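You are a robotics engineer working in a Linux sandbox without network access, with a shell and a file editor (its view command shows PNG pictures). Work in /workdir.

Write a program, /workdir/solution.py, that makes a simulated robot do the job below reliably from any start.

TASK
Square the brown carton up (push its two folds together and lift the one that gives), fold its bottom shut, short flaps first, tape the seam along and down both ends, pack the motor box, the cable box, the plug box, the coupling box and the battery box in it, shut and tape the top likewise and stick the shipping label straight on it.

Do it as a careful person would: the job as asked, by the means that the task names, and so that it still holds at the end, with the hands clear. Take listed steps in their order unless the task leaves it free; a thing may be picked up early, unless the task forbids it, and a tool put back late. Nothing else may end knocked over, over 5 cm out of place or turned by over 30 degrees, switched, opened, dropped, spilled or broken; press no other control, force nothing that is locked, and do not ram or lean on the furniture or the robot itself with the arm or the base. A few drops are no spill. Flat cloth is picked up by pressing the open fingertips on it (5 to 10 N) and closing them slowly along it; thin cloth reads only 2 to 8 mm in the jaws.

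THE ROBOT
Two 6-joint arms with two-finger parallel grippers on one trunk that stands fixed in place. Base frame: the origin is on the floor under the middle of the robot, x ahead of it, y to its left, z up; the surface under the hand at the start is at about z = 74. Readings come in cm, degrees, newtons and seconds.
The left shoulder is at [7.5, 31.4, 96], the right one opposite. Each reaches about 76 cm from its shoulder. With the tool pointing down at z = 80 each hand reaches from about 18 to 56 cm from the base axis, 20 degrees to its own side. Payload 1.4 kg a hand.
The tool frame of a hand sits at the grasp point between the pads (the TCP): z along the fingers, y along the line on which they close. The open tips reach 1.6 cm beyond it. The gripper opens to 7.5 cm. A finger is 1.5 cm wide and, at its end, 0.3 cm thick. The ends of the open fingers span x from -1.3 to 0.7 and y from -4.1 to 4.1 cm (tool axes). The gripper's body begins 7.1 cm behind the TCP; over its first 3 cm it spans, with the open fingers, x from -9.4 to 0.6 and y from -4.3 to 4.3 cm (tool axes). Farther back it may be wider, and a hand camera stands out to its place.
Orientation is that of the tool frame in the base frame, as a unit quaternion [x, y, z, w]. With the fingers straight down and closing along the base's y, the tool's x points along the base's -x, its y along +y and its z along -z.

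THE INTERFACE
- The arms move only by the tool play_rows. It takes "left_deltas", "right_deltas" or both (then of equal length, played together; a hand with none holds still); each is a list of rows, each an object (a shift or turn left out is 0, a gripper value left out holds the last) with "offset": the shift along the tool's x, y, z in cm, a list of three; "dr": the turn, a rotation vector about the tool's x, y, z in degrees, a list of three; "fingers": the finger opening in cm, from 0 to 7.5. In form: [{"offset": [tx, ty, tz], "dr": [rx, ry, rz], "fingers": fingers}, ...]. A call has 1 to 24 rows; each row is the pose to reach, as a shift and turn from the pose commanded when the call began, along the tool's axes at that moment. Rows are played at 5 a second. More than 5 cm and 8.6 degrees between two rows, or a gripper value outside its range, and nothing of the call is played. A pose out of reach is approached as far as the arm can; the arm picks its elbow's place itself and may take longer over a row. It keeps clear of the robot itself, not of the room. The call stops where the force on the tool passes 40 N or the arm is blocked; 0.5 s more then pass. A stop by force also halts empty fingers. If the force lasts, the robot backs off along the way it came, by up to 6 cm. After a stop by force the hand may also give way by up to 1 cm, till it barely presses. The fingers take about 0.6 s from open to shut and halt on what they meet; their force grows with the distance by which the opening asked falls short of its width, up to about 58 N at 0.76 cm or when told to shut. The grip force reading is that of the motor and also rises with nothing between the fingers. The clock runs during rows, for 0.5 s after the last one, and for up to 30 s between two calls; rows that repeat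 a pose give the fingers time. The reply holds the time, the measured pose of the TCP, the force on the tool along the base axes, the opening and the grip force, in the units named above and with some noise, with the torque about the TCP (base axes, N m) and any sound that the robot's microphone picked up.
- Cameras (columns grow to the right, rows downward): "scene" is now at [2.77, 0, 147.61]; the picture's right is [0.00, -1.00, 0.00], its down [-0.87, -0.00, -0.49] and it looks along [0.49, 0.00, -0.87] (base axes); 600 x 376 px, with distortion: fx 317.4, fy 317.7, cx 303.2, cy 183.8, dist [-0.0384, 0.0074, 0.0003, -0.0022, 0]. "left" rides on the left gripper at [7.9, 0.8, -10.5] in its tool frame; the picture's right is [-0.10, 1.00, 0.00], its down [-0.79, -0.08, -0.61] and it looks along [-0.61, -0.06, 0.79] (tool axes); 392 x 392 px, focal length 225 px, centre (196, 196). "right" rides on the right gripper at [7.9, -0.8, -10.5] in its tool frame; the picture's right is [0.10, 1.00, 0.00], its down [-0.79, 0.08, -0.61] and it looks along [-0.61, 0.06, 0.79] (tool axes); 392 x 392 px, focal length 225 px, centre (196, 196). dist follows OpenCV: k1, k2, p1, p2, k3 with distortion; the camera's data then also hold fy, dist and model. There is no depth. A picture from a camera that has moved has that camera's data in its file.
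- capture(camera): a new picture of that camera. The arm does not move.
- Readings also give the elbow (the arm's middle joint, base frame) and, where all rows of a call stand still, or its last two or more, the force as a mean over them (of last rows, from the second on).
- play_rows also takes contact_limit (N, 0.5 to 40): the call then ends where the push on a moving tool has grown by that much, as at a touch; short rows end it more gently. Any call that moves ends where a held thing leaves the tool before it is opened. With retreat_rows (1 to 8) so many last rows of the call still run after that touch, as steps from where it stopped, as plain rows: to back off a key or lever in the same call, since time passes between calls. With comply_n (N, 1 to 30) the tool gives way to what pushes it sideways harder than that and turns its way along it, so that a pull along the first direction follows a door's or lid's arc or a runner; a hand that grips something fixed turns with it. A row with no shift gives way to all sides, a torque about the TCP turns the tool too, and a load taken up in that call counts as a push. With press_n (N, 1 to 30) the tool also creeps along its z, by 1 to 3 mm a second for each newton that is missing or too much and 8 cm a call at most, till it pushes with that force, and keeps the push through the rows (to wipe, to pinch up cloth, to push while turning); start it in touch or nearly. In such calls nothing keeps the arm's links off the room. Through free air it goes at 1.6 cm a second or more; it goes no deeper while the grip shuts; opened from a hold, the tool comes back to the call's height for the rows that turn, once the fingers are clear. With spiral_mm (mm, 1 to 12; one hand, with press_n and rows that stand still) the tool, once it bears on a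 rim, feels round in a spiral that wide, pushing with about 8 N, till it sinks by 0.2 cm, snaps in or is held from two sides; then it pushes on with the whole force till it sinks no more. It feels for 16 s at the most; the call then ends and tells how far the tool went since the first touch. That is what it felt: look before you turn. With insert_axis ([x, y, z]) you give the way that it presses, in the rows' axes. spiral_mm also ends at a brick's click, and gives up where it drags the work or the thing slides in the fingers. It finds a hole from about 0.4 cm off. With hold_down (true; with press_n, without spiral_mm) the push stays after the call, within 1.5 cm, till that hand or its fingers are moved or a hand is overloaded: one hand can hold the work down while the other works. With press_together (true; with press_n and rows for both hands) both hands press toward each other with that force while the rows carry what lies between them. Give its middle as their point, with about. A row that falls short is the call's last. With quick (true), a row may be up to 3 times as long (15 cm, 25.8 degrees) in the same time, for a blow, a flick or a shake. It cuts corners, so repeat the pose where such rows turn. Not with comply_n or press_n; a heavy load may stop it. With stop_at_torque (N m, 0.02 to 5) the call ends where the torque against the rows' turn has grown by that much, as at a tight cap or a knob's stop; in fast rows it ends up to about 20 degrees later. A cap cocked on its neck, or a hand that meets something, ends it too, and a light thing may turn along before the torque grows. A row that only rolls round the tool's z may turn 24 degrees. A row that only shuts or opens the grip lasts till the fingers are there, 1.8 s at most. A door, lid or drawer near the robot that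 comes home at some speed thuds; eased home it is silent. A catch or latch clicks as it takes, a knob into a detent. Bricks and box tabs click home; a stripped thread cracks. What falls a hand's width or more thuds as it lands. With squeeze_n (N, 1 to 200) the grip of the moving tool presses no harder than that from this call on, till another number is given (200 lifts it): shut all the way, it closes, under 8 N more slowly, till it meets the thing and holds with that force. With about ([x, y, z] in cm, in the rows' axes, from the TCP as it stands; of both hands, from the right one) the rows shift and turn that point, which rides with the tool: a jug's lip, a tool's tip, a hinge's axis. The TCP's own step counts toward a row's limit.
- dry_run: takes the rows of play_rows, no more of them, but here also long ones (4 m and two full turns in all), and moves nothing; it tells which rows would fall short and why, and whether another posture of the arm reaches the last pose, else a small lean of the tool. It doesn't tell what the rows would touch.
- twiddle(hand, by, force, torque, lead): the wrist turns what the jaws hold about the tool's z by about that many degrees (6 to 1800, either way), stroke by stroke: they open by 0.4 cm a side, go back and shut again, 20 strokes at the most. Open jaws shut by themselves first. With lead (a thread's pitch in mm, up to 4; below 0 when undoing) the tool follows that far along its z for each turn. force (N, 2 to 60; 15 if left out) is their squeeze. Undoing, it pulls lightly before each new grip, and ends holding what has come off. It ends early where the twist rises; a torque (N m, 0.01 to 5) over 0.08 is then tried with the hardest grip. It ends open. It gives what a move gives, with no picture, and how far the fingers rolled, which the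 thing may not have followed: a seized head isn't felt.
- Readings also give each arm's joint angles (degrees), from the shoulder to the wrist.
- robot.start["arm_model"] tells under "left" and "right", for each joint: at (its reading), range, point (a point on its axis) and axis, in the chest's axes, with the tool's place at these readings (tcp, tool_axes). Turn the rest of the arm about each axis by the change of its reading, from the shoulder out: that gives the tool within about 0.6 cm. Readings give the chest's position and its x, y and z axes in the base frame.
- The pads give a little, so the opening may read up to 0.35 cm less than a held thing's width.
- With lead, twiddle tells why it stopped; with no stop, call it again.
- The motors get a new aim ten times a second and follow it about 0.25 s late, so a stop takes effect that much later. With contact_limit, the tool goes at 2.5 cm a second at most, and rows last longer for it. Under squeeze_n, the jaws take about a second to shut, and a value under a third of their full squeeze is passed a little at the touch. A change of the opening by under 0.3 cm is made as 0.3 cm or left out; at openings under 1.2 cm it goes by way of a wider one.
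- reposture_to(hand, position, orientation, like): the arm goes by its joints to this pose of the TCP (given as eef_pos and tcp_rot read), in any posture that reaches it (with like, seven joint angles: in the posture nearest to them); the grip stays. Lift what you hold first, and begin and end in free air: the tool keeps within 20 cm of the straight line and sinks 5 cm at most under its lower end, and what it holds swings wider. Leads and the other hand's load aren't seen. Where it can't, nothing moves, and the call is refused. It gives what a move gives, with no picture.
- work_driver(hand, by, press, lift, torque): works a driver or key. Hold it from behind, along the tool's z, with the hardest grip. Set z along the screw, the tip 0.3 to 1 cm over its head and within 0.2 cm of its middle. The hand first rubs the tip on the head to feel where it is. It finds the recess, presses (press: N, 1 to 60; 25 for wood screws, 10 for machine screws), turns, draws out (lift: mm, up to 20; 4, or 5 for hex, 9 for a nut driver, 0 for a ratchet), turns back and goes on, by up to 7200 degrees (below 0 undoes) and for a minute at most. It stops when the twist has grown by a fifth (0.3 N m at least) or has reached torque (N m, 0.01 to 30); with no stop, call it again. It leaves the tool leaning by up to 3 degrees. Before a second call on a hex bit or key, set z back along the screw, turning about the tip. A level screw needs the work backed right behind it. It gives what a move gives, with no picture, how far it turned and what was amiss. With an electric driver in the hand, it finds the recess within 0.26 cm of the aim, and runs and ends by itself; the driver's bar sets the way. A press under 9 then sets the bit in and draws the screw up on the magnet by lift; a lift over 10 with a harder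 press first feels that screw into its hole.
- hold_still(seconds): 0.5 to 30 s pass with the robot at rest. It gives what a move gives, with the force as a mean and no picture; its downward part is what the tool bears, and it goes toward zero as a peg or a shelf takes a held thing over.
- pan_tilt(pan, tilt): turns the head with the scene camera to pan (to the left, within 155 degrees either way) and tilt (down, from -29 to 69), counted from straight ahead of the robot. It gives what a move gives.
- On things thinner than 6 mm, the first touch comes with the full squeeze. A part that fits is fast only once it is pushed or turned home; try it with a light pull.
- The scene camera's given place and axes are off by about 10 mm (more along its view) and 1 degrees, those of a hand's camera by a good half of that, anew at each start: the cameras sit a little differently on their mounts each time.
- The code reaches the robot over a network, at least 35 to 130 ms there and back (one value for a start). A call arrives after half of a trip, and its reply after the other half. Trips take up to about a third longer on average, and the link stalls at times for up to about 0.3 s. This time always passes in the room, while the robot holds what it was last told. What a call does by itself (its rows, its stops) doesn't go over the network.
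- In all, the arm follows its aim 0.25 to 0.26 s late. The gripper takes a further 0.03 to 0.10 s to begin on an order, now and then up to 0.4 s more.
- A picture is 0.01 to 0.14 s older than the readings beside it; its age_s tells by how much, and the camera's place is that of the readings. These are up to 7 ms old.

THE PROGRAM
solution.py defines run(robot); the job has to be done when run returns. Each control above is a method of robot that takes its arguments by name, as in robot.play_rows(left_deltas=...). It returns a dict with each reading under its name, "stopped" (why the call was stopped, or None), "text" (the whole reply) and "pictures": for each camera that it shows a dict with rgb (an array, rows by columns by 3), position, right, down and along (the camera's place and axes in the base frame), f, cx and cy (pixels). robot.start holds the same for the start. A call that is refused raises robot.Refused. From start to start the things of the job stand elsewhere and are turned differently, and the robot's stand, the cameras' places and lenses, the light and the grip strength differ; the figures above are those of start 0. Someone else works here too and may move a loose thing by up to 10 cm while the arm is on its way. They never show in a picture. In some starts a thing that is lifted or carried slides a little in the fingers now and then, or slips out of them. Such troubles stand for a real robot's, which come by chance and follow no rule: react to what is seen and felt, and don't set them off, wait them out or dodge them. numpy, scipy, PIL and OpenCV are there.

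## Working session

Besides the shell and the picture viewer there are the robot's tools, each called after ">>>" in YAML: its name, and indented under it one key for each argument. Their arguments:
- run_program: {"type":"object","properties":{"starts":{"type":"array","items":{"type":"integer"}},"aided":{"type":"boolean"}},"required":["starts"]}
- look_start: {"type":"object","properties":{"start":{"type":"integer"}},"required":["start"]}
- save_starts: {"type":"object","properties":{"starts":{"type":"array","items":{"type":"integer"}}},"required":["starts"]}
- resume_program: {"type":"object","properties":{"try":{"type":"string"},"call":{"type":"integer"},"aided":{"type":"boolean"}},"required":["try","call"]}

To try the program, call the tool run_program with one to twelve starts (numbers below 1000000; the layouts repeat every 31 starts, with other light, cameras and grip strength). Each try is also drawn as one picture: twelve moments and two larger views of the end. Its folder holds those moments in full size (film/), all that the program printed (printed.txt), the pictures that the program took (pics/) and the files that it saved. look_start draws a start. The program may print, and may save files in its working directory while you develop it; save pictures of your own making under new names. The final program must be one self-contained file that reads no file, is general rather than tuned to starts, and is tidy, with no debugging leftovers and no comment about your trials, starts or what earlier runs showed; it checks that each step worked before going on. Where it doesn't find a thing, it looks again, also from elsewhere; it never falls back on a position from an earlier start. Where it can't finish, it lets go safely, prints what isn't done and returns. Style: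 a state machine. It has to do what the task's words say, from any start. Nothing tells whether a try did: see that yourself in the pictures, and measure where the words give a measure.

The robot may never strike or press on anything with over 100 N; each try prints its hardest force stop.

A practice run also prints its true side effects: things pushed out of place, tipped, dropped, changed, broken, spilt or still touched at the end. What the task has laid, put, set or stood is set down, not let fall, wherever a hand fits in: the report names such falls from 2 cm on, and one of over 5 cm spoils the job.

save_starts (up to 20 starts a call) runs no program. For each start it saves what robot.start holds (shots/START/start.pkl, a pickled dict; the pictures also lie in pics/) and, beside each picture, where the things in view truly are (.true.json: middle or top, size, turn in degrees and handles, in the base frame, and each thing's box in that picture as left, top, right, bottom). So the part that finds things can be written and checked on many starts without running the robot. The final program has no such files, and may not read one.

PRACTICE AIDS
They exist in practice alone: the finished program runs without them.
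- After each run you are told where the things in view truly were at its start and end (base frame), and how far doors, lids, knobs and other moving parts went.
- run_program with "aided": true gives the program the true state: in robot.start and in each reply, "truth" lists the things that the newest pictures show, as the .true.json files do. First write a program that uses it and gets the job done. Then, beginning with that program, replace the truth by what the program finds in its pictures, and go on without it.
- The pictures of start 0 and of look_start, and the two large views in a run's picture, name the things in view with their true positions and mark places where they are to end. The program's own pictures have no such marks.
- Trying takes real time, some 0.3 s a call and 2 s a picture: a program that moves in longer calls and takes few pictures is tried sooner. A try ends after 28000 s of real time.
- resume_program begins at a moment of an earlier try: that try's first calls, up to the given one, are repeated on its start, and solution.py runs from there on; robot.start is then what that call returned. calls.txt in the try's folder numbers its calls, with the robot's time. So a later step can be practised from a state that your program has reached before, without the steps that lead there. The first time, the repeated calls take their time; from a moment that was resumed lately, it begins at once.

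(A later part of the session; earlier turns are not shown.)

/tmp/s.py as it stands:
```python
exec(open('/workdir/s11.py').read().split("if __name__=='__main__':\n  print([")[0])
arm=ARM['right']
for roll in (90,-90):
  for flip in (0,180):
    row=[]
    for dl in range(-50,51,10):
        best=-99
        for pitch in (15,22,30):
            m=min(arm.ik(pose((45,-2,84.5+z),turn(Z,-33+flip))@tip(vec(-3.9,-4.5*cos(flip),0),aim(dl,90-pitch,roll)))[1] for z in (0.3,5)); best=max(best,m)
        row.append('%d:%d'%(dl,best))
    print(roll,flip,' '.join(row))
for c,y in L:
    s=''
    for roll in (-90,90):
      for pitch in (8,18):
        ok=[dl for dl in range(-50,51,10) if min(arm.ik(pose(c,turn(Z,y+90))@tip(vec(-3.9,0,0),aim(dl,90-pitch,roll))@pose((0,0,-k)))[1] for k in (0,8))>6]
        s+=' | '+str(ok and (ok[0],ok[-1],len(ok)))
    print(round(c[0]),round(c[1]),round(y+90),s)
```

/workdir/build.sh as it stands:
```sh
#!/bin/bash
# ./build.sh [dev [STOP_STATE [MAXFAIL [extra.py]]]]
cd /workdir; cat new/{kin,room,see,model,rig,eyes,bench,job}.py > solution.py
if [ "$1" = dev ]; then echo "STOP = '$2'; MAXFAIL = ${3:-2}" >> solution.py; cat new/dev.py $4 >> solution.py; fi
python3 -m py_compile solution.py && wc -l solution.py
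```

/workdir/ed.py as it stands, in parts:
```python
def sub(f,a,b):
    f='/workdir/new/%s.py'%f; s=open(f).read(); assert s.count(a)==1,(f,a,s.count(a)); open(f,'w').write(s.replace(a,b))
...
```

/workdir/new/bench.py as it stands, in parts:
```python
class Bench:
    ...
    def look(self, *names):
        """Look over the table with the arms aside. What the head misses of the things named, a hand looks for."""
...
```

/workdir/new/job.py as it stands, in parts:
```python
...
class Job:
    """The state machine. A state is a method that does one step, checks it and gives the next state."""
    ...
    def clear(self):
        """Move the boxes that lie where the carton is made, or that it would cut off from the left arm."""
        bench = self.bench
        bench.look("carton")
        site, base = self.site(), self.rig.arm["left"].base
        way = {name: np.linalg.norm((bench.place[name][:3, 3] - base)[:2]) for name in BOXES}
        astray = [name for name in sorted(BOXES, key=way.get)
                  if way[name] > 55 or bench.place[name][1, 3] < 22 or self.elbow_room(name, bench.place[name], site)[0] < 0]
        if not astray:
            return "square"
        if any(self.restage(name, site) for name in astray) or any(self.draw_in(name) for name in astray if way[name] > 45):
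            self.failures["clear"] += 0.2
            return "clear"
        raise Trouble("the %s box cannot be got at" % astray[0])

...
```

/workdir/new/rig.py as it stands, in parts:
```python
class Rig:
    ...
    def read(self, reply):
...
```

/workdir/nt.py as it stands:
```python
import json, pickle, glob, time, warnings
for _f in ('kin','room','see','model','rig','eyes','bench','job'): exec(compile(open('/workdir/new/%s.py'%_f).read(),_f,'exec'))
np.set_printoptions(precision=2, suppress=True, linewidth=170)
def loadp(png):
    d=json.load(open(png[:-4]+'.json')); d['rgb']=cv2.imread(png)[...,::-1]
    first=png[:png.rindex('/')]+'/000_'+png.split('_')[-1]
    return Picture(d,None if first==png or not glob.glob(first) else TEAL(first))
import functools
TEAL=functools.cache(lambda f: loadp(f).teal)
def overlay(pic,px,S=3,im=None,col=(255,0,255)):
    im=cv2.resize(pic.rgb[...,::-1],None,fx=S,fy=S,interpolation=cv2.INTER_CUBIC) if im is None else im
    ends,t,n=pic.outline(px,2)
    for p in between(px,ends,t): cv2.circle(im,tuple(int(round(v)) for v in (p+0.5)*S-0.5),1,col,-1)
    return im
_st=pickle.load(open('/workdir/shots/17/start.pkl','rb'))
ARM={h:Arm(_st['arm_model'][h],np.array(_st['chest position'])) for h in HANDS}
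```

```bash
cd /workdir && cat new/rig.py
```

```text
class Rig:
    """The robot's arms, driven by true poses in the base frame.

    The joints are soft, so each command leads its goal by what friction, the load and the wanted push will take."""
    STIFFNESS = np.radians([80, 80, 80, 10, 10, 10])
    FRICTION, DRAG = vec(0.47, 0.33, 0.42, 0.9, 0.9, 0.9), vec(0.14, 0.14, 0.15, 0.6, 0.6, 0.6)
    SAG = vec(0, 0.08, 0.3, 0, 0, 0)
    FLEX, PLAY = vec(0, 0.08, 0.1, 0.35, 0.35, 0.3), vec(0.15, 0.1, 0.03, 0.08, 0.12, 0.05)
    PARKED = vec(-50, 0, 110, 60, 90, 0)

    def __init__(self, robot):
        self.robot = robot
        chest = np.array(robot.start["chest position"], float)
        self.arm = {h: Arm(robot.start["arm_model"][h], chest) for h in HANDS}
        self.room = Room(self.arm)
        self.bias, self.slack, self.trim = ({h: np.zeros(6) for h in HANDS} for _ in range(3))
        self.push = {h: NONE for h in HANDS}
        self.point = {h: TIP for h in HANDS}
        self.load = {h: (0.0, NONE) for h in HANDS}
        self.motors, self.angles, self.now, self.opening = {}, {}, {}, {}
        self.read(robot.start)
        self.goal, self.sent = dict(self.angles), dict(self.motors)
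        self.unsure = set(HANDS)

    def read(self, reply):
        for h in HANDS:
            if h + "_joint angles" in reply:
                self.motors[h] = np.array(reply[h + "_joint angles"], float)[Arm.USED] + self.bias[h]
                self.angles[h] = self.motors[h] + self.give(h, self.motors[h])
                self.now[h] = self.arm[h].fk(self.angles[h])
                self.opening[h] = reply[h + "_opening"]
        return reply

    def correct(self, hand, bias):
        """From now on take the joints to lie this far from their readings."""
        arm, change = self.arm[hand], bias - self.bias[hand]
        arm.lo, arm.hi = arm.lo + change, arm.hi + change
        for angles in (self.bias, self.motors, self.angles, self.goal, self.sent):
            angles[hand] = angles[hand] + change
        self.now[hand] = arm.fk(self.angles[hand])

    def aimed(self, hand):
        return self.arm[hand].fk(self.goal[hand])

    def lag(self, hand):
        """How far the hand's working point is from its goal."""
        return apply(self.now[hand], self.point[hand]) - apply(self.aimed(hand), self.point[hand])

    def carry(self, hand, balls=(), weight=0.0, centre=NONE, point=TIP):
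        """Take note of what the hand holds, in the tool's axes; by default, nothing."""
        self.room.held[hand] = np.reshape(balls, (-1, 4))
        self.load[hand], self.point[hand] = (weight, centre), point

    def burden(self, hand, q):
        """The joint torques that bear the load."""
        arm, (weight, centre) = self.arm[hand], self.load[hand]
        return arm.torques(q, apply(arm.fk(q), centre), weight * Z)

    def weight(self, hand, q):
        """The joint torques that bear the arm itself and the load."""
        arm = self.arm[hand]
        own = arm.torques(q, apply(arm.fk(q), (-2, 0, -11)), 7.5 * Z) + arm.torques(q, arm.joints(q)[1:3].mean(0), 18 * Z) * (0, 1, 1, 0, 0, 0)
        return own + self.burden(hand, q)

    def give(self, hand, q):
        """How far the links lie from the motors' angles: they bend under the weight and trail by their play."""
        return -self.FLEX * self.weight(hand, q) - self.PLAY * self.slack[hand]

    def lead(self, hand, q, push):
        """The joint command that holds the arm at q while it pushes with this force."""
        arm = self.arm[hand]
        torque = arm.torques(q, apply(arm.fk(q), self.point[hand]), push)
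        friction = (self.FRICTION + self.DRAG * np.abs(torque + self.weight(hand, q))) * self.slack[hand]
        ahead = (torque + self.burden(hand, q)) / self.STIFFNESS + friction - self.SAG - self.give(hand, q) + self.trim[hand]
        q = np.clip(q + ahead, arm.lo + 0.5, arm.hi - 0.5)
        straight = max(0, 4 - arm.bend + self.bias[hand][2] - q[2])
        return q + straight * vec(0, -0.5, 1, -0.5, 0, 0)

    def play(self, commands, fingers=None, **options):
        """Send joint commands as rows, with rows put between where a step is too long."""
        def told(h, q):
            return self.arm[h].fk(q - self.bias[h])
        rows = {h: [self.sent[h]] for h in commands}
        for ends in zip(*commands.values()):
            steps = [gap(told(h, rows[h][-1]), told(h, q)) for h, q in zip(commands, ends)]
            n = max(1, math.ceil(max(max(d / 4.6, a / 8.0) for d, a in steps)))
            for h, q in zip(commands, ends):
                rows[h] += list(np.linspace(rows[h][-1], q, n + 1)[1:])
        for i in range(1, len(next(iter(rows.values()))), 24):
            deltas = {}
            for h, path in rows.items():
                steps = [inv(told(h, self.sent[h])) @ told(h, q) for q in path[i:i + 24]]
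                grip = {"fingers": float(fingers[h])} if fingers and h in fingers else {}
                deltas[h + "_deltas"] = [dict(grip, offset=D[:3, 3].tolist(), dr=rotvec(D[:3, :3]).tolist()) for D in steps]
            try:
                reply = self.read(self.robot.play_rows(**deltas, **options))
                why = reply["stopped"] or next(("%s: %s" % item for item in reply.items() if "out of reach" in item[0]), None)
            except self.robot.Refused as refusal:
                why = str(refusal)
            for h, path in rows.items():
                self.sent[h] = path[i:i + 24][-1]
                if why:
                    self.sent[h], self.goal[h] = self.motors[h], self.angles[h]
                    self.slack[h], self.trim[h], self.push[h] = np.zeros(6), np.zeros(6), NONE
                    self.unsure.add(h)
            if why:
                raise Trouble("a move was cut short (%s)" % why)

    def run(self, angles, pushes=None, fingers=None, **options):
        """Lead the arms through these joint angles, one row each."""
        commands = {h: [] for h in angles}
        for h, path in angles.items():
            for i, q in enumerate(path):
                self.slack[h] = np.clip(self.slack[h] + (q - self.goal[h]) / 0.25, -1, 1)
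                self.trim[h] = self.trim[h] * np.exp(-np.abs(q - self.goal[h]) / 3)
                self.goal[h], self.push[h] = q, pushes[h][i] if pushes else NONE
                commands[h].append(self.lead(h, q, self.push[h]))
        self.play(commands, fingers, **options)

    def solve(self, hand, T):
        q, margin = self.arm[hand].ik(T)
        if margin < -4:
            raise Trouble("the %s hand cannot reach %s" % (hand, T[:3, 3].round()))
        return q

    def follow(self, paths, step=1.5, deg=5.0, push=None, fingers=None, **options):
        """Go straight through way poses, the hands in time with each other. push gives a force for all poses or for each."""
        angles, pushes = {h: [] for h in paths}, {h: [] for h in paths}
        last = {h: (self.aimed(h), self.push[h]) for h in paths}
        for i in range(len(next(iter(paths.values())))):
            ends = {h: (paths[h][i], np.broadcast_to(push[h], (len(paths[h]), 3))[i] if push else NONE) for h in paths}
            sizes = [(*gap(last[h][0], ends[h][0]), np.linalg.norm(ends[h][1] - last[h][1])) for h in paths]
            n = max(1, math.ceil(max(max(d / step, a / deg, f / 3) for d, a, f in sizes) - 1e-6))
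            for h, t in itertools.product(paths, np.arange(1, n + 1) / n):
                angles[h].append(self.solve(h, blend(last[h][0], ends[h][0], t)))
                pushes[h].append(last[h][1] * (1 - t) + ends[h][1] * t)
            last = ends
        self.run(angles, pushes, fingers, **options)

    def press(self, forces):
        """Change the push of the hands where they are."""
        self.follow({h: [self.aimed(h)] for h in forces}, push=forces)

    def gauge(self, hand, opening, skip=(), alone=True):
        other = OTHER[hand]
        return self.room.gauge(hand, opening, None if alone else self.room.balls(other, self.goal[other], self.opening[other]), skip)

    def rate(self, hand, poses, opening=0.0, skip=()):
        """How well the arm can take these poses: 24 when far from its joints' limits and 2 cm clear of things, below 0 if it cannot."""
        Q = []
        margin = 20
        for T in poses:
            q, spare = self.arm[hand].ik(T)
            Q.append(q)
            margin = min(margin, spare)
            if margin < 0:
                return margin - 100
        gaps = self.gauge(hand, opening, skip)(np.array(Q))
        clear = 10 * min(gaps[:, 2:].min(), gaps[..., 1:].min(), 2)
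        return min(margin, clear) * (1 + max(margin, clear) / 100)

    def travel(self, goals, fingers=None):
        """Bring the hands to these poses or joint angles by clear ways, together where they keep apart."""
        goals = {h: g if g.ndim == 1 else self.solve(h, g) for h, g in goals.items()}
        rows = {}
        for h, q in goals.items():
            gaps = self.gauge(h, max(self.opening[h], (fingers or {}).get(h, 0)), alone=len(goals) == 2)
            rows[h] = self.pace(h, self.room.way(h, self.goal[h], q, gaps))
        if len(rows) == 2:
            n = max(len(r) for r in rows.values())
            rows = {h: np.vstack([r] + [r[-1]] * (n - len(r))) for h, r in rows.items()}
            apart = self.apart(rows["left"], rows["right"])
            if apart.min() < min(4, apart[0] - 0.5, apart[-1] - 0.5):
                for h in HANDS if self.apart(rows["left"][0], goals["right"]).min() < 4 else HANDS[::-1]:
                    self.travel({h: goals[h]}, fingers)
                return
        self.run(rows, fingers=fingers)

    def apart(self, left, right, opening=7.5):
        """The gap between the arms, for each pair of their sets of angles."""
        left, right = np.broadcast_arrays(left, right)
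        return self.room.gauge("left", opening, self.room.balls("right", right, opening))(left)[..., -1].min(1)

    def pace(self, hand, corners):
        """Rows along a way that start and stop gently."""
        Q = np.vstack([corners[0]] + [self.room.line(a, b, 1.0)[1:] for a, b in zip(corners, corners[1:])])
        _, tcp, R = self.arm[hand].frames(Q)
        turned = np.degrees(Rot.from_matrix(R[:-1].transpose(0, 2, 1) @ R[1:]).magnitude())
        along = np.append(0, np.cumsum(np.maximum(np.linalg.norm(np.diff(tcp, axis=0), axis=1) / 3.8, turned / 6.5) + 1e-6))
        n = math.ceil(along[-1]) + 2
        speed = np.minimum(np.minimum(np.arange(n) + 1, n - np.arange(n)) / 3, 1)
        return np.column_stack([np.interp(np.cumsum(speed) / speed.sum() * along[-1], along, q) for q in Q.T])

    def settle(self, *hands):
        """In free air, take out what is left between the goal and the pose reached."""
        for _ in range(3):
            commands = {}
            for h in (h for h in hands if np.linalg.norm(self.lag(h)) > 0.2):
                error = self.goal[h] - self.angles[h]
                behind, past = error * self.slack[h] >= 0, (error * self.slack[h] < 0) & (np.abs(error) > 0.3)
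                self.trim[h] = self.trim[h] + np.where(behind | past, error, 0) * 0.8
                self.slack[h] = np.where(past, -np.sign(self.slack[h]), self.slack[h])
                commands[h] = [self.lead(h, self.goal[h], self.push[h])] * 2
            if commands:
                self.play(commands)

    def reach(self, goals, fingers=None):
        self.travel(goals, fingers)
        self.settle(*goals)

    def grip(self, hand, opening, rows=3, **options):
        self.play({hand: [self.sent[hand]] * rows}, {hand: opening}, **options)

    def wait(self, seconds):
        self.read(self.robot.hold_still(seconds=seconds))

    def park(self, *hands):
        """Put the arms aside, out of the head's view. There a command that has got out of step is set anew."""
        goals = {h: self.PARKED for h in hands or HANDS if np.abs(self.goal[h] - self.PARKED).max() > 1}
        if goals:
            self.travel(goals)
        for h in self.unsure.intersection(hands or HANDS):
            q = self.sent[h] - self.bias[h]
            T = self.arm[h].fk(q)
            self.read(self.robot.reposture_to(hand=h, position=T[:3, 3].tolist(), orientation=Rot.from_matrix(T[:3, :3]).as_quat().tolist(),
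                                              like=np.insert(q, 2, 0).tolist()))
            self.unsure.remove(h)

    def back_off(self, hand):
        """Stop pushing and move up and away from whatever the hand is near."""
        gaps = self.gauge(hand, self.opening[hand], alone=False)
        self.goal[hand] = self.angles[hand]
        steps = [2 * unit(d) for d in itertools.product((-1, 0, 1), (-1, 0, 1), (0, 1)) if any(d)]
        path = [self.now[hand]]
        for _ in range(10):
            poses = [pose(step) @ path[-1] for step in steps]
            Q, margins = zip(*(self.arm[hand].ik(T) for T in poses))
            crowding = np.maximum(3 - gaps(np.array(Q)), 0).max(1).sum(1)
            best = int(np.argmin(crowding - 0.3 * np.array(steps)[:, 2] + 100 * (np.array(margins) < 0)))
            if margins[best] < 0 or not crowding.any():
                break
            path.append(poses[best])
            if not crowding[best]:
                break
        self.follow({hand: path})
```

```bash
cd /workdir && cat new/eyes.py; cat new/dev.py; cat dry.py
```

```text
class Eyes:
    """Finds the things of the job by laying their outlines on the edges in pictures."""
    CARD = "brown tape"
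    HEAD_TILT = 58

    def __init__(self, rig):
        self.rig = rig
        pics = {name: Picture(pic) for name, pic in rig.robot.start["pictures"].items()}
        self.teal = {name: pic.teal for name, pic in pics.items()}
        self.seat = {h: inv(rig.now[h]) @ pics[h].T for h in HANDS}
        self.mount = {name: np.eye(4) for name in ("scene",) + HANDS}
        self.size = {name: size for name, (size, _) in BOXES.items()}
        self.table = None

    def capture(self, name):
        """A picture with its camera's true pose; one from a hand also holds the joints' readings."""
        rig = self.rig
        pic = Picture(rig.robot.capture(camera=name)["pictures"][name], self.teal[name])
        if name in HANDS:
            q = rig.arm[name].ik(pic.T @ inv(self.seat[name]))[0]
            pic.readings = q + rig.give(name, q)
            pic.hand = rig.arm[name].fk(pic.readings + rig.bias[name])
            pic.T = pic.hand @ self.seat[name]
        pic.T = pic.T @ self.mount[name]
        return pic

    def viewpoints(self, hand, target, count, face):
        """Joint angles, as unlike as may be, at which the hand's camera looks past the fingers at a target that faces this way."""
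        rig = self.rig
        Q = rig.room.random.uniform((-60, -35, 30, -30, 35, -100), (55, 60, 150, 80, 135, 100), (120000, 6))
        _, tcp, R = rig.arm[hand].frames(Q)
        line = target - tcp - R @ self.seat[hand][:3, 3]
        way = np.linalg.norm(line, axis=1)
        ahead = R @ self.seat[hand][:3, :3] @ unit((0, -0.3, 1))
        Q = Q[((ahead * line).sum(1) > cos(13) * way) & (way > 27) & (way < 46) & (line @ face < -(0.45 + 0.15 * face[2]) * way)]
        Q = Q[rig.gauge(hand, 7.5, alone=False)(Q).min((1, 2)) > 3] if len(Q) else Q
        if not len(Q):
            return []
        chosen = [Q[np.argmin(np.abs(Q - np.median(Q, 0)).sum(1))]]
        while len(chosen) < count:
            chosen.append(Q[np.argmax(np.linalg.norm((Q[:, None] - chosen) * Room.WEIGHT ** 0.5, axis=2).min(1))])
        return chosen

    def views(self, hand, target, count, face=Z):
        """Pictures of the target from the hand's camera, each from elsewhere."""
        rig = self.rig
        ahead = self.viewpoints(hand, target, count, face)
        while ahead:
            rig.travel({hand: ahead.pop(int(np.argmin([np.abs(q - rig.goal[hand]).sum() for q in ahead])))}, {hand: 7.5})
            rig.wait(0.5)
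            yield self.capture(hand)

    def calibrate(self):
        """Measure how the cameras sit and how far the joints lie from their readings, on views of the flat carton."""
        rig = self.rig
        rig.read(rig.robot.pan_tilt(pan=0, tilt=self.HEAD_TILT))
        rig.wait(0.5)
        before = self.capture("scene")
        place = self.flat_carton(before)
        if place is None:
            raise Trouble("the flat carton is not to be seen")
        pics = []
        for h in HANDS:
            pics += [(h, pic) for pic in self.views(h, vec(*place[:2], TABLE), 7)]
            rig.park(h)
        after = self.capture("scene")
        again = self.flat_carton(after)
        if again is None or np.abs(again - place).max() > 0.5:
            raise Trouble("the carton was moved while it was measured")

        def draw(x):
            points = corners(lying_blocks((*x[:3], 2)))
            bias, mount = ({h: x[i + 12 * k:i + 12 * k + 6] for k, h in enumerate(HANDS)} for i in (9, 15))
            return ([pic.project(points, pic.T @ nudge(x[3:9])) for pic in (before, after)]
                    + [pic.project(points, rig.arm[h].fk(pic.readings + bias[h]) @ self.seat[h] @ nudge(mount[h])) for h, pic in pics])
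        sights = [(pic, "brown", "table") for pic in [before, after] + [pic for _, pic in pics]]
        arm = (0.7, 0.7, 0.7, 2.5, 2.5, 3.5, 0.6, 0.6, 0.9, 0.4, 0.4, 0.3)
        x, misfits = fit(draw, sights, (*place[:3], *np.zeros(30)), (4, 4, 3, 1.2, 1.2, 2, 1.2, 1.2, 1.2) + arm * 2, (40, 40, 30, 20, 12, 8, 5, 4, 3, 3))
        if np.mean([len(m) > 50 and np.median(np.abs(m)) < 1.5 for m in misfits]) < 0.7:
            raise Trouble("the views of the carton do not agree")
        self.mount["scene"] = self.mount["scene"] @ nudge(x[3:9])
        for h, values in zip(HANDS, x[9:].reshape(2, 12)):
            rig.correct(h, values[:6])
            self.mount[h] = nudge(values[6:])
        return vec(*x[:3], 2)

    def flat_carton(self, pic):
        """Place, yaw and corner angle of the flat carton, in a picture whose camera is known only roughly."""
        for px in pic.patches("brown", 2000):
            (x, y), sides, angle = cv2.minAreaRect(pic.on_level(px, TABLE + 0.8)[:, :2].astype(np.float32))
            if 35 < max(sides) < 48 and 22 < min(sides) < 33:
                yaw = wrap(angle + 90 * (sides[0] > sides[1]), 180)
                return vec(x - 8.5 * sin(yaw), y + 8.5 * cos(yaw), yaw, 2)
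        return None

    def surroundings(self, pic):
        """Note the table's outline, and give blocks for the white board that stands at its back."""
        self.table = cv2.convexHull(pic.on_level(pic.patches("table")[0], TABLE)[:, :2].astype(np.float32))
        for px in pic.patches("white", 2500):
            p = pic.on_level(px, TABLE)
            foot = p[p[:, 0] < np.percentile(p[:, 0], 1) + 8]
            if foot[:, 0].min() > 55:
                x, (low, high) = np.percentile(foot[:, 0], 3), np.percentile(foot[:, 1], (0, 100))
                return [block(pose((x + 12, (low + high) / 2, TABLE + 15)), (24, high - low, 30))]
        return []

    def inside_table(self, p):
        return cv2.pointPolygonTest(self.table, (float(p[0]), float(p[1])), True)

    def middles(self, pic, colours, height, areas, taken=()):
        """Where on the table the patches of these colours lie whose size, in square cm, is in the given range; not in the blocks taken."""
        for px in pic.patches(colours):
            p = pic.on_level(px.mean(0), height)
            area = len(px) * (apply(inv(pic.T), p)[2] / pic.f[0]) ** 2
            if areas[0] < area < areas[1] and self.inside_table(p) > -2 and not (taken and distances(p, taken).min() < 1):
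                yield p[:2]

    def carton(self, pic, shape, guess, spread, anywhere):
        """The values of the carton's shape near the guess or, failing that, anywhere its colour is."""
        sight, reaches = (pic, self.CARD, "table white"), (20, 14, 9, 6, 4, 3, 2, 2)
        score, values = match(sight, shape, [guess], spread, reaches)
        if score < 0.6 and anywhere:
            middle = corners(shape(guess)).mean((0, 1))
            guesses = [vec(*(guess[:2] + p - middle[:2]), guess[2] + yaw, *guess[3:])
                       for p in self.middles(pic, self.CARD, middle[2], (200, 2000)) for yaw in (0, -25, 25, -50, 50)]
            score, values = match(sight, shape, [guess] + guesses, spread, reaches)
        return values if score > 0.45 else None

    def thing(self, pic, name, near=None, taken=()):
        """The pose of a box, the gun or the label: about the pose near, or else anywhere but in the blocks taken."""
        guesses = None if near is None else [(*near[:2, 3], bearing(near[:3, 0]))]
        if name in BOXES:
            return self.box(pic, name, guesses, taken)
        return self.gun(pic, guesses) if name == "gun" else self.label(pic, guesses, taken)

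    def level(self, sight, shape, height, guesses, spread, reaches):
        """How well a thing that lies level at this height fits, and its pose. Seen from a hand, the height may be a little off."""
        spread = (*spread, 0.01 if sight[0].hand is None else 0.3)
        score, values = match(sight, lambda v: shape(flat(*v)), [(*guess, height) for guess in guesses], spread, reaches)
        return (score, flat(*values)) if score and abs(values[3] - height) < 1.5 else (0, None)

    def box(self, pic, name, guesses, taken):
        """Glare may make a box look grey or brown. One that has fallen may lie on another side; then its size is noted anew."""
        size, colour = self.size[name], BOXES[name][1]
        sights = (pic, colour + " grey", "table brown"), (pic, colour + " grey brown tape", "table")

        def laid(size, *search):
            return max(((*self.level(sight, lambda T: [block(T, size)], TABLE + size[2] / 2, *search), size) for sight in sights), key=first)
        if guesses:
            score, T, _ = laid(size, guesses, (1, 1, 8), (14, 9, 6, 4, 3, 2))
            return T if score > 0.55 else None
        middles = self.middles(pic, colour, TABLE + 0.7 * size[2], (0.25 * size[0] * size[1], 3 * size[0] * size[1]), taken)
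        search = [(*p, yaw) for p in middles for yaw in range(0, 180, 30)], (2, 2, 25), (6, 5, 4, 3, 2, 2)
        best = laid(size, *search)
        if best[0] < 0.7:
            sides = [s for s in itertools.permutations(size) if s[2] < 7.5 and (s[0] > s[1]) == (size[0] > size[1])]
            best = max((laid(s, *search) for s in sides), key=lambda found: found[0] + 0.12 * (found[2] == size))
        if best[0] < 0.55:
            return None
        self.size[name] = best[2]
        return best[1]

    def gun(self, pic, guesses):
        if not guesses:
            middles = list(self.middles(pic, "red", GUN_HEIGHT + 2, (8, 70)))
            pairs = [(hub, bearing(hub - handle) - bearing(HUB - HANDLE)) for hub, handle in itertools.permutations(middles, 2)
                     if 9 < np.linalg.norm(hub - handle) < 16]
            guesses = [(*(hub - (turn(Z, yaw) @ HUB)[:2]), yaw) for hub, yaw in pairs]
        sight = (pic, "red", "table tape brown orange")
        score, values = match(sight, lambda v: red_parts(flat(*v, GUN_HEIGHT)), guesses, (1.5, 1.5, 6), (14, 9, 6, 4, 3, 2))
        return flat(*values, GUN_HEIGHT) if score > 0.5 else None

    def label(self, pic, guesses, taken):
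        guesses = guesses or [(*p, yaw) for p in self.middles(pic, "paper", LABEL_HEIGHT, (35, 130), taken) for yaw in (0, -30, 30, -60, 60)]
        score, T = self.level((pic, "paper", "not paper"), lambda T: [block(T, LABEL)], LABEL_HEIGHT, guesses, (2, 2, 20), (8, 6, 4, 3, 2, 2))
        return T if score > 0.5 else None

    def taped(self, pic, points, across):
        """Whether there is tape at all of these points: it shows less blue than the card on either side of it."""
        blue = sample(pic.tint[..., 1], pic.project(points[:, None] + np.outer((-5.5, 5.5, -1.2, 0, 1.2), across)))
        return (blue[:, :2].min(1) - blue[:, 2:].min(1)).min() > 0.12

    def held(self, hand, name, grip):
        """The tool's pose in the frame of the box or gun that it holds, which may have slid or turned between the pads."""
        pic = self.capture(hand)
        sight = (pic, "orange tape yellow", "not orange tape yellow red") if name == "gun" else (pic, BOXES[name][1] + " white", "table brown")

        def shape(values):
            T = pic.hand @ nudge(values) @ inv(grip)
            return disc(T @ pose(HUB), 5.33, 4.8) if name == "gun" else [block(T, self.size[name])]
        guesses = [(0, 0, 0, 0, angle, 0) for angle in (0, -8, 8)]
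        score, values = match(sight, shape, guesses, (0.6, 0.15, 0.4, 0.7, 5, 0.7), (30, 20, 12, 8, 5, 3, 3))
        return grip @ inv(nudge(values)) if score > 0.35 else None


# ---- development only ----
import pickle, glob, io, time, traceback
np.set_printoptions(precision=1, suppress=True, linewidth=170)
import builtins
def print(*a, **k):
    s = ' '.join(str(x) for x in a)
    with open('log.txt', 'a') as f: f.write(s + '\n')
    if s[0] == '[': builtins.print(s.split(' cpu')[0].replace(' t=', '/')[1:].replace('] ', ' '), end='; ')
    elif s[0] != ' ' or '!!' in s: builtins.print(s)
class Proxy:
    def __init__(s, robot):
        s._r, s.n, s.t, s.truth, s.last = robot, 0, robot.start.get('time_s', 0), {}, robot.start
    def __getattr__(s, k):
        f = getattr(s._r, k)
        if k in ('start', 'Refused'): return f
        def call(**a):
            s.n += 1
            r = f(**a); s.t = r.get('time_s', s.t)
            if 'left_force' in r: s.last = r
            if r.get('pictures'): s.truth = {t['name']: t for t in r.get('truth') or []}
            if r.get('stopped'): print('   !! call', s.n, 'stopped:', r['stopped'])
            if any('out of reach' in k for k in r): print('   !! call', s.n, 'short', {h: (vec(*r[h + '_joint angles']).round(), vec(*r[h + '_eef_pos'])) for h in HANDS if h + '_deltas' in a})
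            h = str(r.get('heard', ''))
            if h.replace('rip', '').replace('snap', '').strip(', '): print('   !! call', s.n, 'heard', h[:80])
            return r
        return call
class Pick(pickle.Pickler):
    def persistent_id(s, o):
        if isinstance(o, Proxy): return 'robot'
        if isinstance(o, type) and o.__name__ in ('Job', 'Bench', 'Rig', 'Room', 'Eyes', 'Arm'): return o.__name__
def dump(job):
    b = io.BytesIO(); Pick(b, 4).dump(job); return b.getvalue()
def undump(data, robot):
    class U(pickle.Unpickler):
        def persistent_load(s, k): return robot if k == 'robot' else globals()[k]
    return U(io.BytesIO(data)).load()
def key(r): return np.array([r['time_s'] / 3, *r['left_joint angles'], *r['right_joint angles']])
def checkpoint(job, tag):
    job.rig.wait(0.5); r = job.rig.robot
    with open('log3.pkl', 'ab') as f: pickle.dump((key(r.last), r.n, dump(job)), f)
    print('[%d t=%.0f] %s' % (r.n, r.t, tag), flush=True)
def restore(robot):
    best = (0.25, None)
    for p in sorted(glob.glob('/workdir/runs/*/log3.pkl'))[::-1][:40]:
        with open(p, 'rb') as f:
            while True:
                try: k, n, data = pickle.load(f)
                except EOFError: break
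                d = np.abs(k - key(robot.start)).max()
                if d < best[0] - 1e-9: best = (d, n, data)
    robot.n = best[1]
    with open('log3.pkl', 'ab') as f: pickle.dump((key(robot.start), *best[1:]), f)
    return undump(best[2], robot)
def true_carton(T):
    th = 90; B = 'brown carton '
    for s in ('left', 'right', 'back'):
        if B + s + ' wall' in T: th = T[B + s + ' wall']['now']; th = 180 - th if s == 'back' else th
    d, n = vec(-cos(th), sin(th), 0), vec(sin(th), cos(th), 0)
    a, b = [], []
    for s, w in {'front': -8.5 * d - 0.15 * Y, 'back': 8.5 * d + 0.15 * Y, 'left': 12 * X + 0.17 * n, 'right': -12 * X - 0.17 * n}.items():
        k = B + s + ' wall' if s != 'front' else B[:-1]
        if k in T: a.append(w); b.append(T[k]['centre'])
        for e, sg in (('top', 1), ('bottom', -1)):
            k = B + s + ' ' + e + ' flap'
            if k in T: a.append(w + Z * sg * (4.7 if s in ('left', 'right') else 5.1)); b.append(T[k]['pivot'])
    a, b = np.array(a), np.array(b, float)
    if len(a) < 3 or np.linalg.svd(a - a.mean(0))[1][1] < 1: return None, th
    R = Rot.align_vectors(b - b.mean(0), a - a.mean(0))[0].as_matrix()
    return pose(b.mean(0) - R @ a.mean(0), R), th
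def diff(b, name):
    T = b.rig.robot.truth
    if name == 'carton':
        F, th = true_carton(T); C = b.frame(); s = 'carton %s' % b.carton.round(0).astype(int)
        if F is not None: s += ' e%s %.0f tilt%.0f th%.0f' % (C[:3, 3] - F[:3, 3], wrap(bearing(C[:3, 0]) - bearing(F[:3, 0]), 180), np.degrees(np.arccos(np.abs(F[2, :3]).max().clip(0, 1))), th)
        return s + ' ' + ' '.join('%s%.0f' % (''.join(w[0] for w in n.split()[2:4]), t['now']) for n, t in sorted(T.items()) if n.endswith('flap') and abs(t['now']) > 4)
    t = T.get({'gun': 'red tape gun', 'label': 'shipping label'}.get(name, name + ' box')); P = b.place[name]
    s = '%s(%.0f %.0f %.0f)' % (name[:4], *P[:2, 3], bearing(P[:3, 0]))
    return s + ('e(%.1f %.1f %.1f %.0f)' % (*(P[:3, 3] - t['centre']), wrap(bearing(P[:3, 0]) - t['yaw'], 90)) if t else '')
SCORES = []; _match = match
def match(*a):
    r = _match(*a); SCORES.append(r[0]); return r
_spot = Bench.spot
def spot(b, pic, name, anywhere=True):
    ok = _spot(b, pic, name, anywhere); hand = pic.hand is not None
    s = (diff(b, name) if ok else name + ' UNSEEN') + ' q%.2f' % max(SCORES or [0]); SCORES.clear()
    last = globals().setdefault('LAST', {})
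    now = (ok, hand, (b.carton[:3] if name == 'carton' else b.place[name][:2, 3]) if ok else 0)
    if name not in last or last[name][:2] != now[:2] or np.abs(last[name][2] - now[2]).max() > 0.5 or name == 'carton' and anywhere:
        print('   %d%s %s' % (b.rig.robot.n, 'H' if hand else 's', s))
    last[name] = now
    with open('sights.pkl', 'ab') as f: pickle.dump((b.rig.robot.n, name, ok, pic.T, b.stance, b.carton, dict(b.place)), f)
    return ok
Bench.spot = spot
_held = Eyes.held
def held(e, hand, name, grip):
    g = _held(e, hand, name, grip)
    print('   %d held' % e.rig.robot.n, name, '-' if g is None else '%s %s' % ((inv(g) @ grip)[:3, 3], rotvec((inv(g) @ grip)[:3, :3])), 'q%.2f' % max(SCORES)); SCORES.clear()
    return g
Eyes.held = held
def show(g, tag='', hands=HANDS):
    print('   %d' % g.robot.n, tag, ' | '.join('%s %s lag%s F%s' % (h[0], apply(g.now[h], g.point[h]), g.lag(h), vec(*g.robot.last[h + '_force']).round()) for h in hands))
def run(robot):
    robot = Proxy(robot)
    job = restore(robot) if robot.t > 0 else Job(robot)
    globals().get('patch', lambda job: None)(job)
    step = Job.step
    class Stop(Exception): pass
    def stepped(job):
        checkpoint(job, job.state + ' cpu%.0f' % time.process_time())
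        if job.state == STOP or sum(int(v) for v in job.failures.values()) >= before + MAXFAIL: raise Stop
        step(job)
    before = sum(int(v) for v in job.failures.values())
    Job.step = stepped
    try: job.run()
    except Stop: pass
_play = Rig.play
def play(g, commands, fingers=None, **o):
    _play(g, commands, fingers, **o)
    with open('moves.pkl', 'ab') as f:
        for h, c in commands.items(): pickle.dump(dict(n=g.robot.n, h=h, rows=np.array(c), motors=g.motors[h], goal=g.goal[h], angles=g.angles[h], slack=g.slack[h], trim=g.trim[h], push=g.push[h], load=g.load[h][0], lag=g.lag(h), F=g.robot.last[h + '_force']), f)
Rig.play = play
_taped = Eyes.taped
def taped(e, pic, points, across):
    blue = sample(pic.tint[..., 1], pic.project(points[:, None] + np.outer((-5.5, 5.5, -1.2, 0, 1.2), across)))
    print('   %d taped' % e.rig.robot.n, (100 * (blue[:, :2].min(1) - blue[:, 2:].min(1))).round())
    return _taped(e, pic, points, across)
Eyes.taped = taped
"""kinematic dry run of the whole job on known layouts: python3 dry.py [layouts]"""
from nt import *
import sys
LAY=pickle.load(open('layouts.pkl','rb'))
class Robot:
    class Refused(Exception): pass
    def __init__(s,n): s.start=pickle.load(open(f'shots/{n}/start.pkl','rb')); s.t=0
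LOG={}
def play(g,commands,fingers=None,**o):
    n=len(next(iter(commands.values()))); g.robot.t+=0.2*n+0.7*math.ceil(n/24)
    for h in commands:
        g.sent[h]=commands[h][-1]; g.angles[h]=g.goal[h]; g.now[h]=g.arm[h].fk(g.goal[h])
        if fingers and h in fingers: g.opening[h]=fingers[h] if fingers[h] or 'squeeze_n' not in o else g.width
    g.heard.append('rip'); g.motors=dict(g.sent)
_run=Rig.run
Rig.lag=lambda g,h: NONE
def run_(g,angles,*a,**k):
    for h,Q in angles.items():
        m=min(g.arm[h].ik(g.arm[h].fk(q))[1] for q in Q); LOG['m']=min(LOG.get('m',99),m)
        d=g.gauge(h,0,('carton','table','label')+tuple(BOXES)+('gun',))(np.array(Q)).min(); LOG['c']=min(LOG.get('c',99),d)
    QL,QR=(np.array(angles[h]) if h in angles else g.goal[h][None] for h in HANDS); LOG['a']=min(LOG.get('a',99),g.apart(QL,QR,0).min())
    return _run(g,angles,*a,**k)
Rig.run=run_; Rig.play=play; Rig.wait=lambda g,s: setattr(g.robot,'t',g.robot.t+s)
_park=Rig.park
def park(g,*h): g.unsure=set(); _park(g,*h)
Rig.park=park
_pick=Bench.pick
def pick(b,hand,name,grip,width,*a): b.rig.width=width or 0.0; LOG['x']=LOG.get('x','')+name[:3]+' '; _pick(b,hand,name,grip,width,*a); b.rig.width=0.3
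Bench.pick=pick
_di=Job.draw_in
def di(j,name):
    r=_di(j,name); LOG['x']=LOG.get('x','')+('hook-%s '%name[:3] if r else ''); return r
Job.draw_in=di
Eyes.capture=lambda e,n: None; Eyes.held=lambda e,h,n,g: g
Eyes.carton=lambda e,pic,shape,guess,*a: guess
exec(__import__('textwrap').dedent(open('new/job.py').read().split('    def tape(self):')[1].split('    def tape_bottom')[0].join(('    def tape(self):',''))).replace('< 0.6 for','< 0.9 for')); Job.tape=tape
def main(n):
    L=LAY[n]; Eyes.calibrate=lambda e: vec(*L['carton'],2)
    def sur(e,pic):
        e.table=np.float32([(min(20,L['carton'][0]-12),-60),(99,-60),(99,58),(min(20,L['carton'][0]-12),58)]).reshape(-1,1,2); return [block(pose((max(v[0] for k,v in L.items() if 'box' in k)+21,10,89)),(24,45,30))]
    Eyes.surroundings=sur
    def thing(e,pic,name,near=None,taken=()):
        if near is not None: return near
        if name=='gun': return flat(*L.get('red tape gun',(L['carton'][0],L['carton'][1]-42,10)),GUN_HEIGHT)
        if name=='label': x,y,a=L.get('shipping label',(70,-35,-90)); return flat(x,y,a+90,LABEL_HEIGHT)
        x,y,a=L[name+' box']; s=e.size[name]; return box_pose((x,y,a+90*(s[0]<s[1])),s)
    Eyes.thing=thing
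    r=Robot(n); j=Job(r); j.rig.width=0.3; out=''; t0=time.time(); seq=[]
    while j.state!='done':
        st=j.state
        if not seq or seq[-1][0]!=st: LOG.clear(); seq.append([st,None])
        try: j.state=getattr(j,st)()
        except Trouble as e: out+=' FAIL %s: %s'%(st,e); seq[-1][1]=dict(LOG); break
        seq[-1][1]=dict(LOG)
        if j.failures[st]>=5: out+=' LOOP '+st; break
    bad=' '.join('%s(m%.0f c%.1f a%.1f)'%(s,l.get('m',99),l.get('c',99),l.get('a',99)) for s,l in seq if l.get('m',99)<3 or l.get('c',99)<-3 or l.get('a',99)<0 or '-v' in sys.argv)
    print(n,'%.0fs cpu %.0f'%(r.t,time.time()-t0),bad,'|',' / '.join(l.get('x','') for s,l in seq if s in('clear','pack')),out,flush=True)
if __name__=='__main__':
    for n in [int(a) for a in sys.argv[1:] if a[0]!='-'] or range(20): main(n)
```

```bash
cd /workdir && python3 - <<'E'
from ed import *
sub('new/job.py','''        bench.look("carton")
        return "done"

    def return_gun''','''        bench.look("carton")
        return "return_gun"

    def return_gun''')
s=open('dry.py').read()
s=s.replace("g.heard.append('rip'); ","")
s=s.replace("split('    def tape_bottom')[0]","split('    def check_tape')[0]").replace("Job.tape=tape","Job.tape=tape; Job.check_tape=lambda j: None")
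open('dry.py','w').write(s)
E
cat ed.py; nproc; free -g | head -2; ./build.sh && time (for i in 0 1 2 3; do python3 dry.py $(seq $i 4 19) > /tmp/dry$i.txt 2>&1 & done; wait); cat /tmp/dry?.txt | sort -n
```

```text
def sub(f,a,b):
    f='/workdir/new/%s.py'%f; s=open(f).read(); assert s.count(a)==1,(f,a,s.count(a)); open(f,'w').write(s.replace(a,b))
def cut(f,a,b,new):
    f='/workdir/new/%s.py'%f; s=open(f).read(); assert s.count(a)==1,(f,a,s.count(a)); i=s.index(a); j=s.index(b,i+1) if b else len(s); open(f,'w').write(s[:i]+new+s[j:])
2
               total        used        free      shared  buff/cache   available
Mem:               3           0           3           0           0           3
1759 solution.py
                                                                       ~~~~^^^
                                                                       ~~~~^^^
                                                                       ~~~~^^^
                                                                       ~~~~^^^
                                    ~~~~~^^^^^^
                                    ~~~~~^^^^^^
                                    ~~~~~^^^^^^
                                    ~~~~~^^^^^^
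                 ~~~~~~~~~~~~~^^
                 ~~~~~~~~~~~~~^^
                 ~~~~~~~~~~~~~^^
                 ~~~~~~~~~~~~~^^
    ^^^^^^^
    ^^^^^^^
    ^^^^^^^
    ^^^^^^^
    def park(g,*h): g.unsure=set(); _park(g,*h)
    def park(g,*h): g.unsure=set(); _park(g,*h)
    def park(g,*h): g.unsure=set(); _park(g,*h)
    def park(g,*h): g.unsure=set(); _park(g,*h)
    for n in [int(a) for a in sys.argv[1:] if a[0]!='-'] or range(20): main(n)
    for n in [int(a) for a in sys.argv[1:] if a[0]!='-'] or range(20): main(n)
    for n in [int(a) for a in sys.argv[1:] if a[0]!='-'] or range(20): main(n)
    for n in [int(a) for a in sys.argv[1:] if a[0]!='-'] or range(20): main(n)
    g.heard.append('rip'); g.motors=dict(g.sent)
    g.heard.append('rip'); g.motors=dict(g.sent)
    g.heard.append('rip'); g.motors=dict(g.sent)
    g.heard.append('rip'); g.motors=dict(g.sent)
    return _run(g,angles,*a,**k)
    return _run(g,angles,*a,**k)
    return _run(g,angles,*a,**k)
    return _run(g,angles,*a,**k)
    try: j.state=getattr(j,st)()
    try: j.state=getattr(j,st)()
    try: j.state=getattr(j,st)()
    try: j.state=getattr(j,st)()
  File "/workdir/dry.py", line 14, in play
  File "/workdir/dry.py", line 14, in play
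  File "/workdir/dry.py", line 14, in play
  File "/workdir/dry.py", line 14, in play
  File "/workdir/dry.py", line 22, in run_
  File "/workdir/dry.py", line 22, in run_
  File "/workdir/dry.py", line 22, in run_
  File "/workdir/dry.py", line 22, in run_
  File "/workdir/dry.py", line 25, in park
  File "/workdir/dry.py", line 25, in park
  File "/workdir/dry.py", line 25, in park
  File "/workdir/dry.py", line 25, in park
  File "/workdir/dry.py", line 52, in main
  File "/workdir/dry.py", line 52, in main
  File "/workdir/dry.py", line 52, in main
  File "/workdir/dry.py", line 52, in main
  File "/workdir/dry.py", line 59, in <module>
  File "/workdir/dry.py", line 59, in <module>
  File "/workdir/dry.py", line 59, in <module>
  File "/workdir/dry.py", line 59, in <module>
  File "job", line 85, in survey
  File "job", line 85, in survey
  File "job", line 85, in survey
  File "job", line 85, in survey
  File "rig", line 120, in run
  File "rig", line 120, in run
  File "rig", line 120, in run
  File "rig", line 120, in run
  File "rig", line 179, in travel
  File "rig", line 179, in travel
  File "rig", line 179, in travel
  File "rig", line 179, in travel
  File "rig", line 223, in park
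  File "rig", line 223, in park
  File "rig", line 223, in park
  File "rig", line 223, in park
AttributeError: 'Rig' object has no attribute 'heard'. Did you mean: 'lead'?
AttributeError: 'Rig' object has no attribute 'heard'. Did you mean: 'lead'?
AttributeError: 'Rig' object has no attribute 'heard'. Did you mean: 'lead'?
AttributeError: 'Rig' object has no attribute 'heard'. Did you mean: 'lead'?
Traceback (most recent call last):
Traceback (most recent call last):
Traceback (most recent call last):
Traceback (most recent call last):Traceback (most recent call last):
  File "<stdin>", line 2, in <module>
  File "/workdir/ed.py", line 2, in sub
    f='/workdir/new/%s.py'%f; s=open(f).read(); assert s.count(a)==1,(f,a,s.count(a)); open(f,'w').write(s.replace(a,b))
                                ~~~~^^^
FileNotFoundError: [Errno 2] No such file or directory: '/workdir/new/new/job.py.py'

real	0m2.678s
user	0m4.809s
sys	0m0.425s
```

```bash
cd /workdir && python3 - <<'E'
from ed import *
sub('job','''        bench.look("carton")
        return "done"

    def return_gun''','''        bench.look("carton")
        return "return_gun"

    def return_gun''')
s=open('dry.py').read()
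s=s.replace("g.heard.append('rip'); ","")
s=s.replace("split('    def tape_bottom')[0]","split('    def check_tape')[0]").replace("Job.tape=tape","Job.tape=tape; Job.check_tape=lambda j: None")
open('dry.py','w').write(s)
E
./build.sh && time (for i in 0 1; do OMP_NUM_THREADS=1 python3 dry.py $(seq $i 2 19) > /tmp/dry$i.txt 2>&1 & done; wait); cat /tmp/dry[01].txt | sort -n | cut -c1-260
```

```text
1759 solution.py
0 793s cpu 21  | mot cab bat plu  / mot cab plu cou bat  
1 742s cpu 23  | cou cab  / mot cab plu cou bat  
2 807s cpu 18  | cab bat cou hook-plu plu  / mot cab plu cou bat  
3 858s cpu 19  | plu mot bat hook-cab hook-cou cou  / mot cab cab plu cou bat  
4 800s cpu 24  | cou bat plu cab  / mot cab plu cou bat  
5 772s cpu 20  | plu cou bat  / mot cab plu cou bat  
6 800s cpu 16  | mot cou bat plu  / mot cab plu cou bat  
7 431s cpu 12  | bat hook-plu hook-plu hook-cou cou  / mot cab   FAIL pack: the plug box cannot be got at
8 89s cpu 3  | mot plu hook-cab   FAIL clear: the cable box cannot be got at
9 803s cpu 19  | cou cab bat  / mot cab plu plu cou bat  
10 768s cpu 18  | cab cou bat  / mot cab plu cou bat  
11 117s cpu 4  | cou plu bat hook-cab   FAIL clear: the cable box cannot be got at
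12 824s cpu 18 square(m1 c2.3 a18.9) | mot bat plu  / mot cab cab plu cou cou bat  
13 722s cpu 14  | bat  / mot cab plu cou bat  
14 68s cpu 2  | cou hook-plu   FAIL clear: the plug box cannot be got at
15 800s cpu 17 tape_bottom(m22 c-3.5 a0.5) tape_top(m22 c-3.5 a1.2) | cab plu  / mot mot cab plu cou bat bat  
16 794s cpu 22  | mot plu hook-bat bat  / mot cab plu cou bat  
17 768s cpu 16  | cou cab bat  / mot cab plu cou bat  
18 787s cpu 19  | mot plu hook-bat bat  / mot cab plu cou bat  
19 762s cpu 15  | cou bat plu  / mot cab plu cou bat  
real	2m43.855s
user	5m19.832s
sys	0m0.505s
```

```bash
cd /workdir && ./build.sh dev none 3
```

```text
1889 solution.py
```

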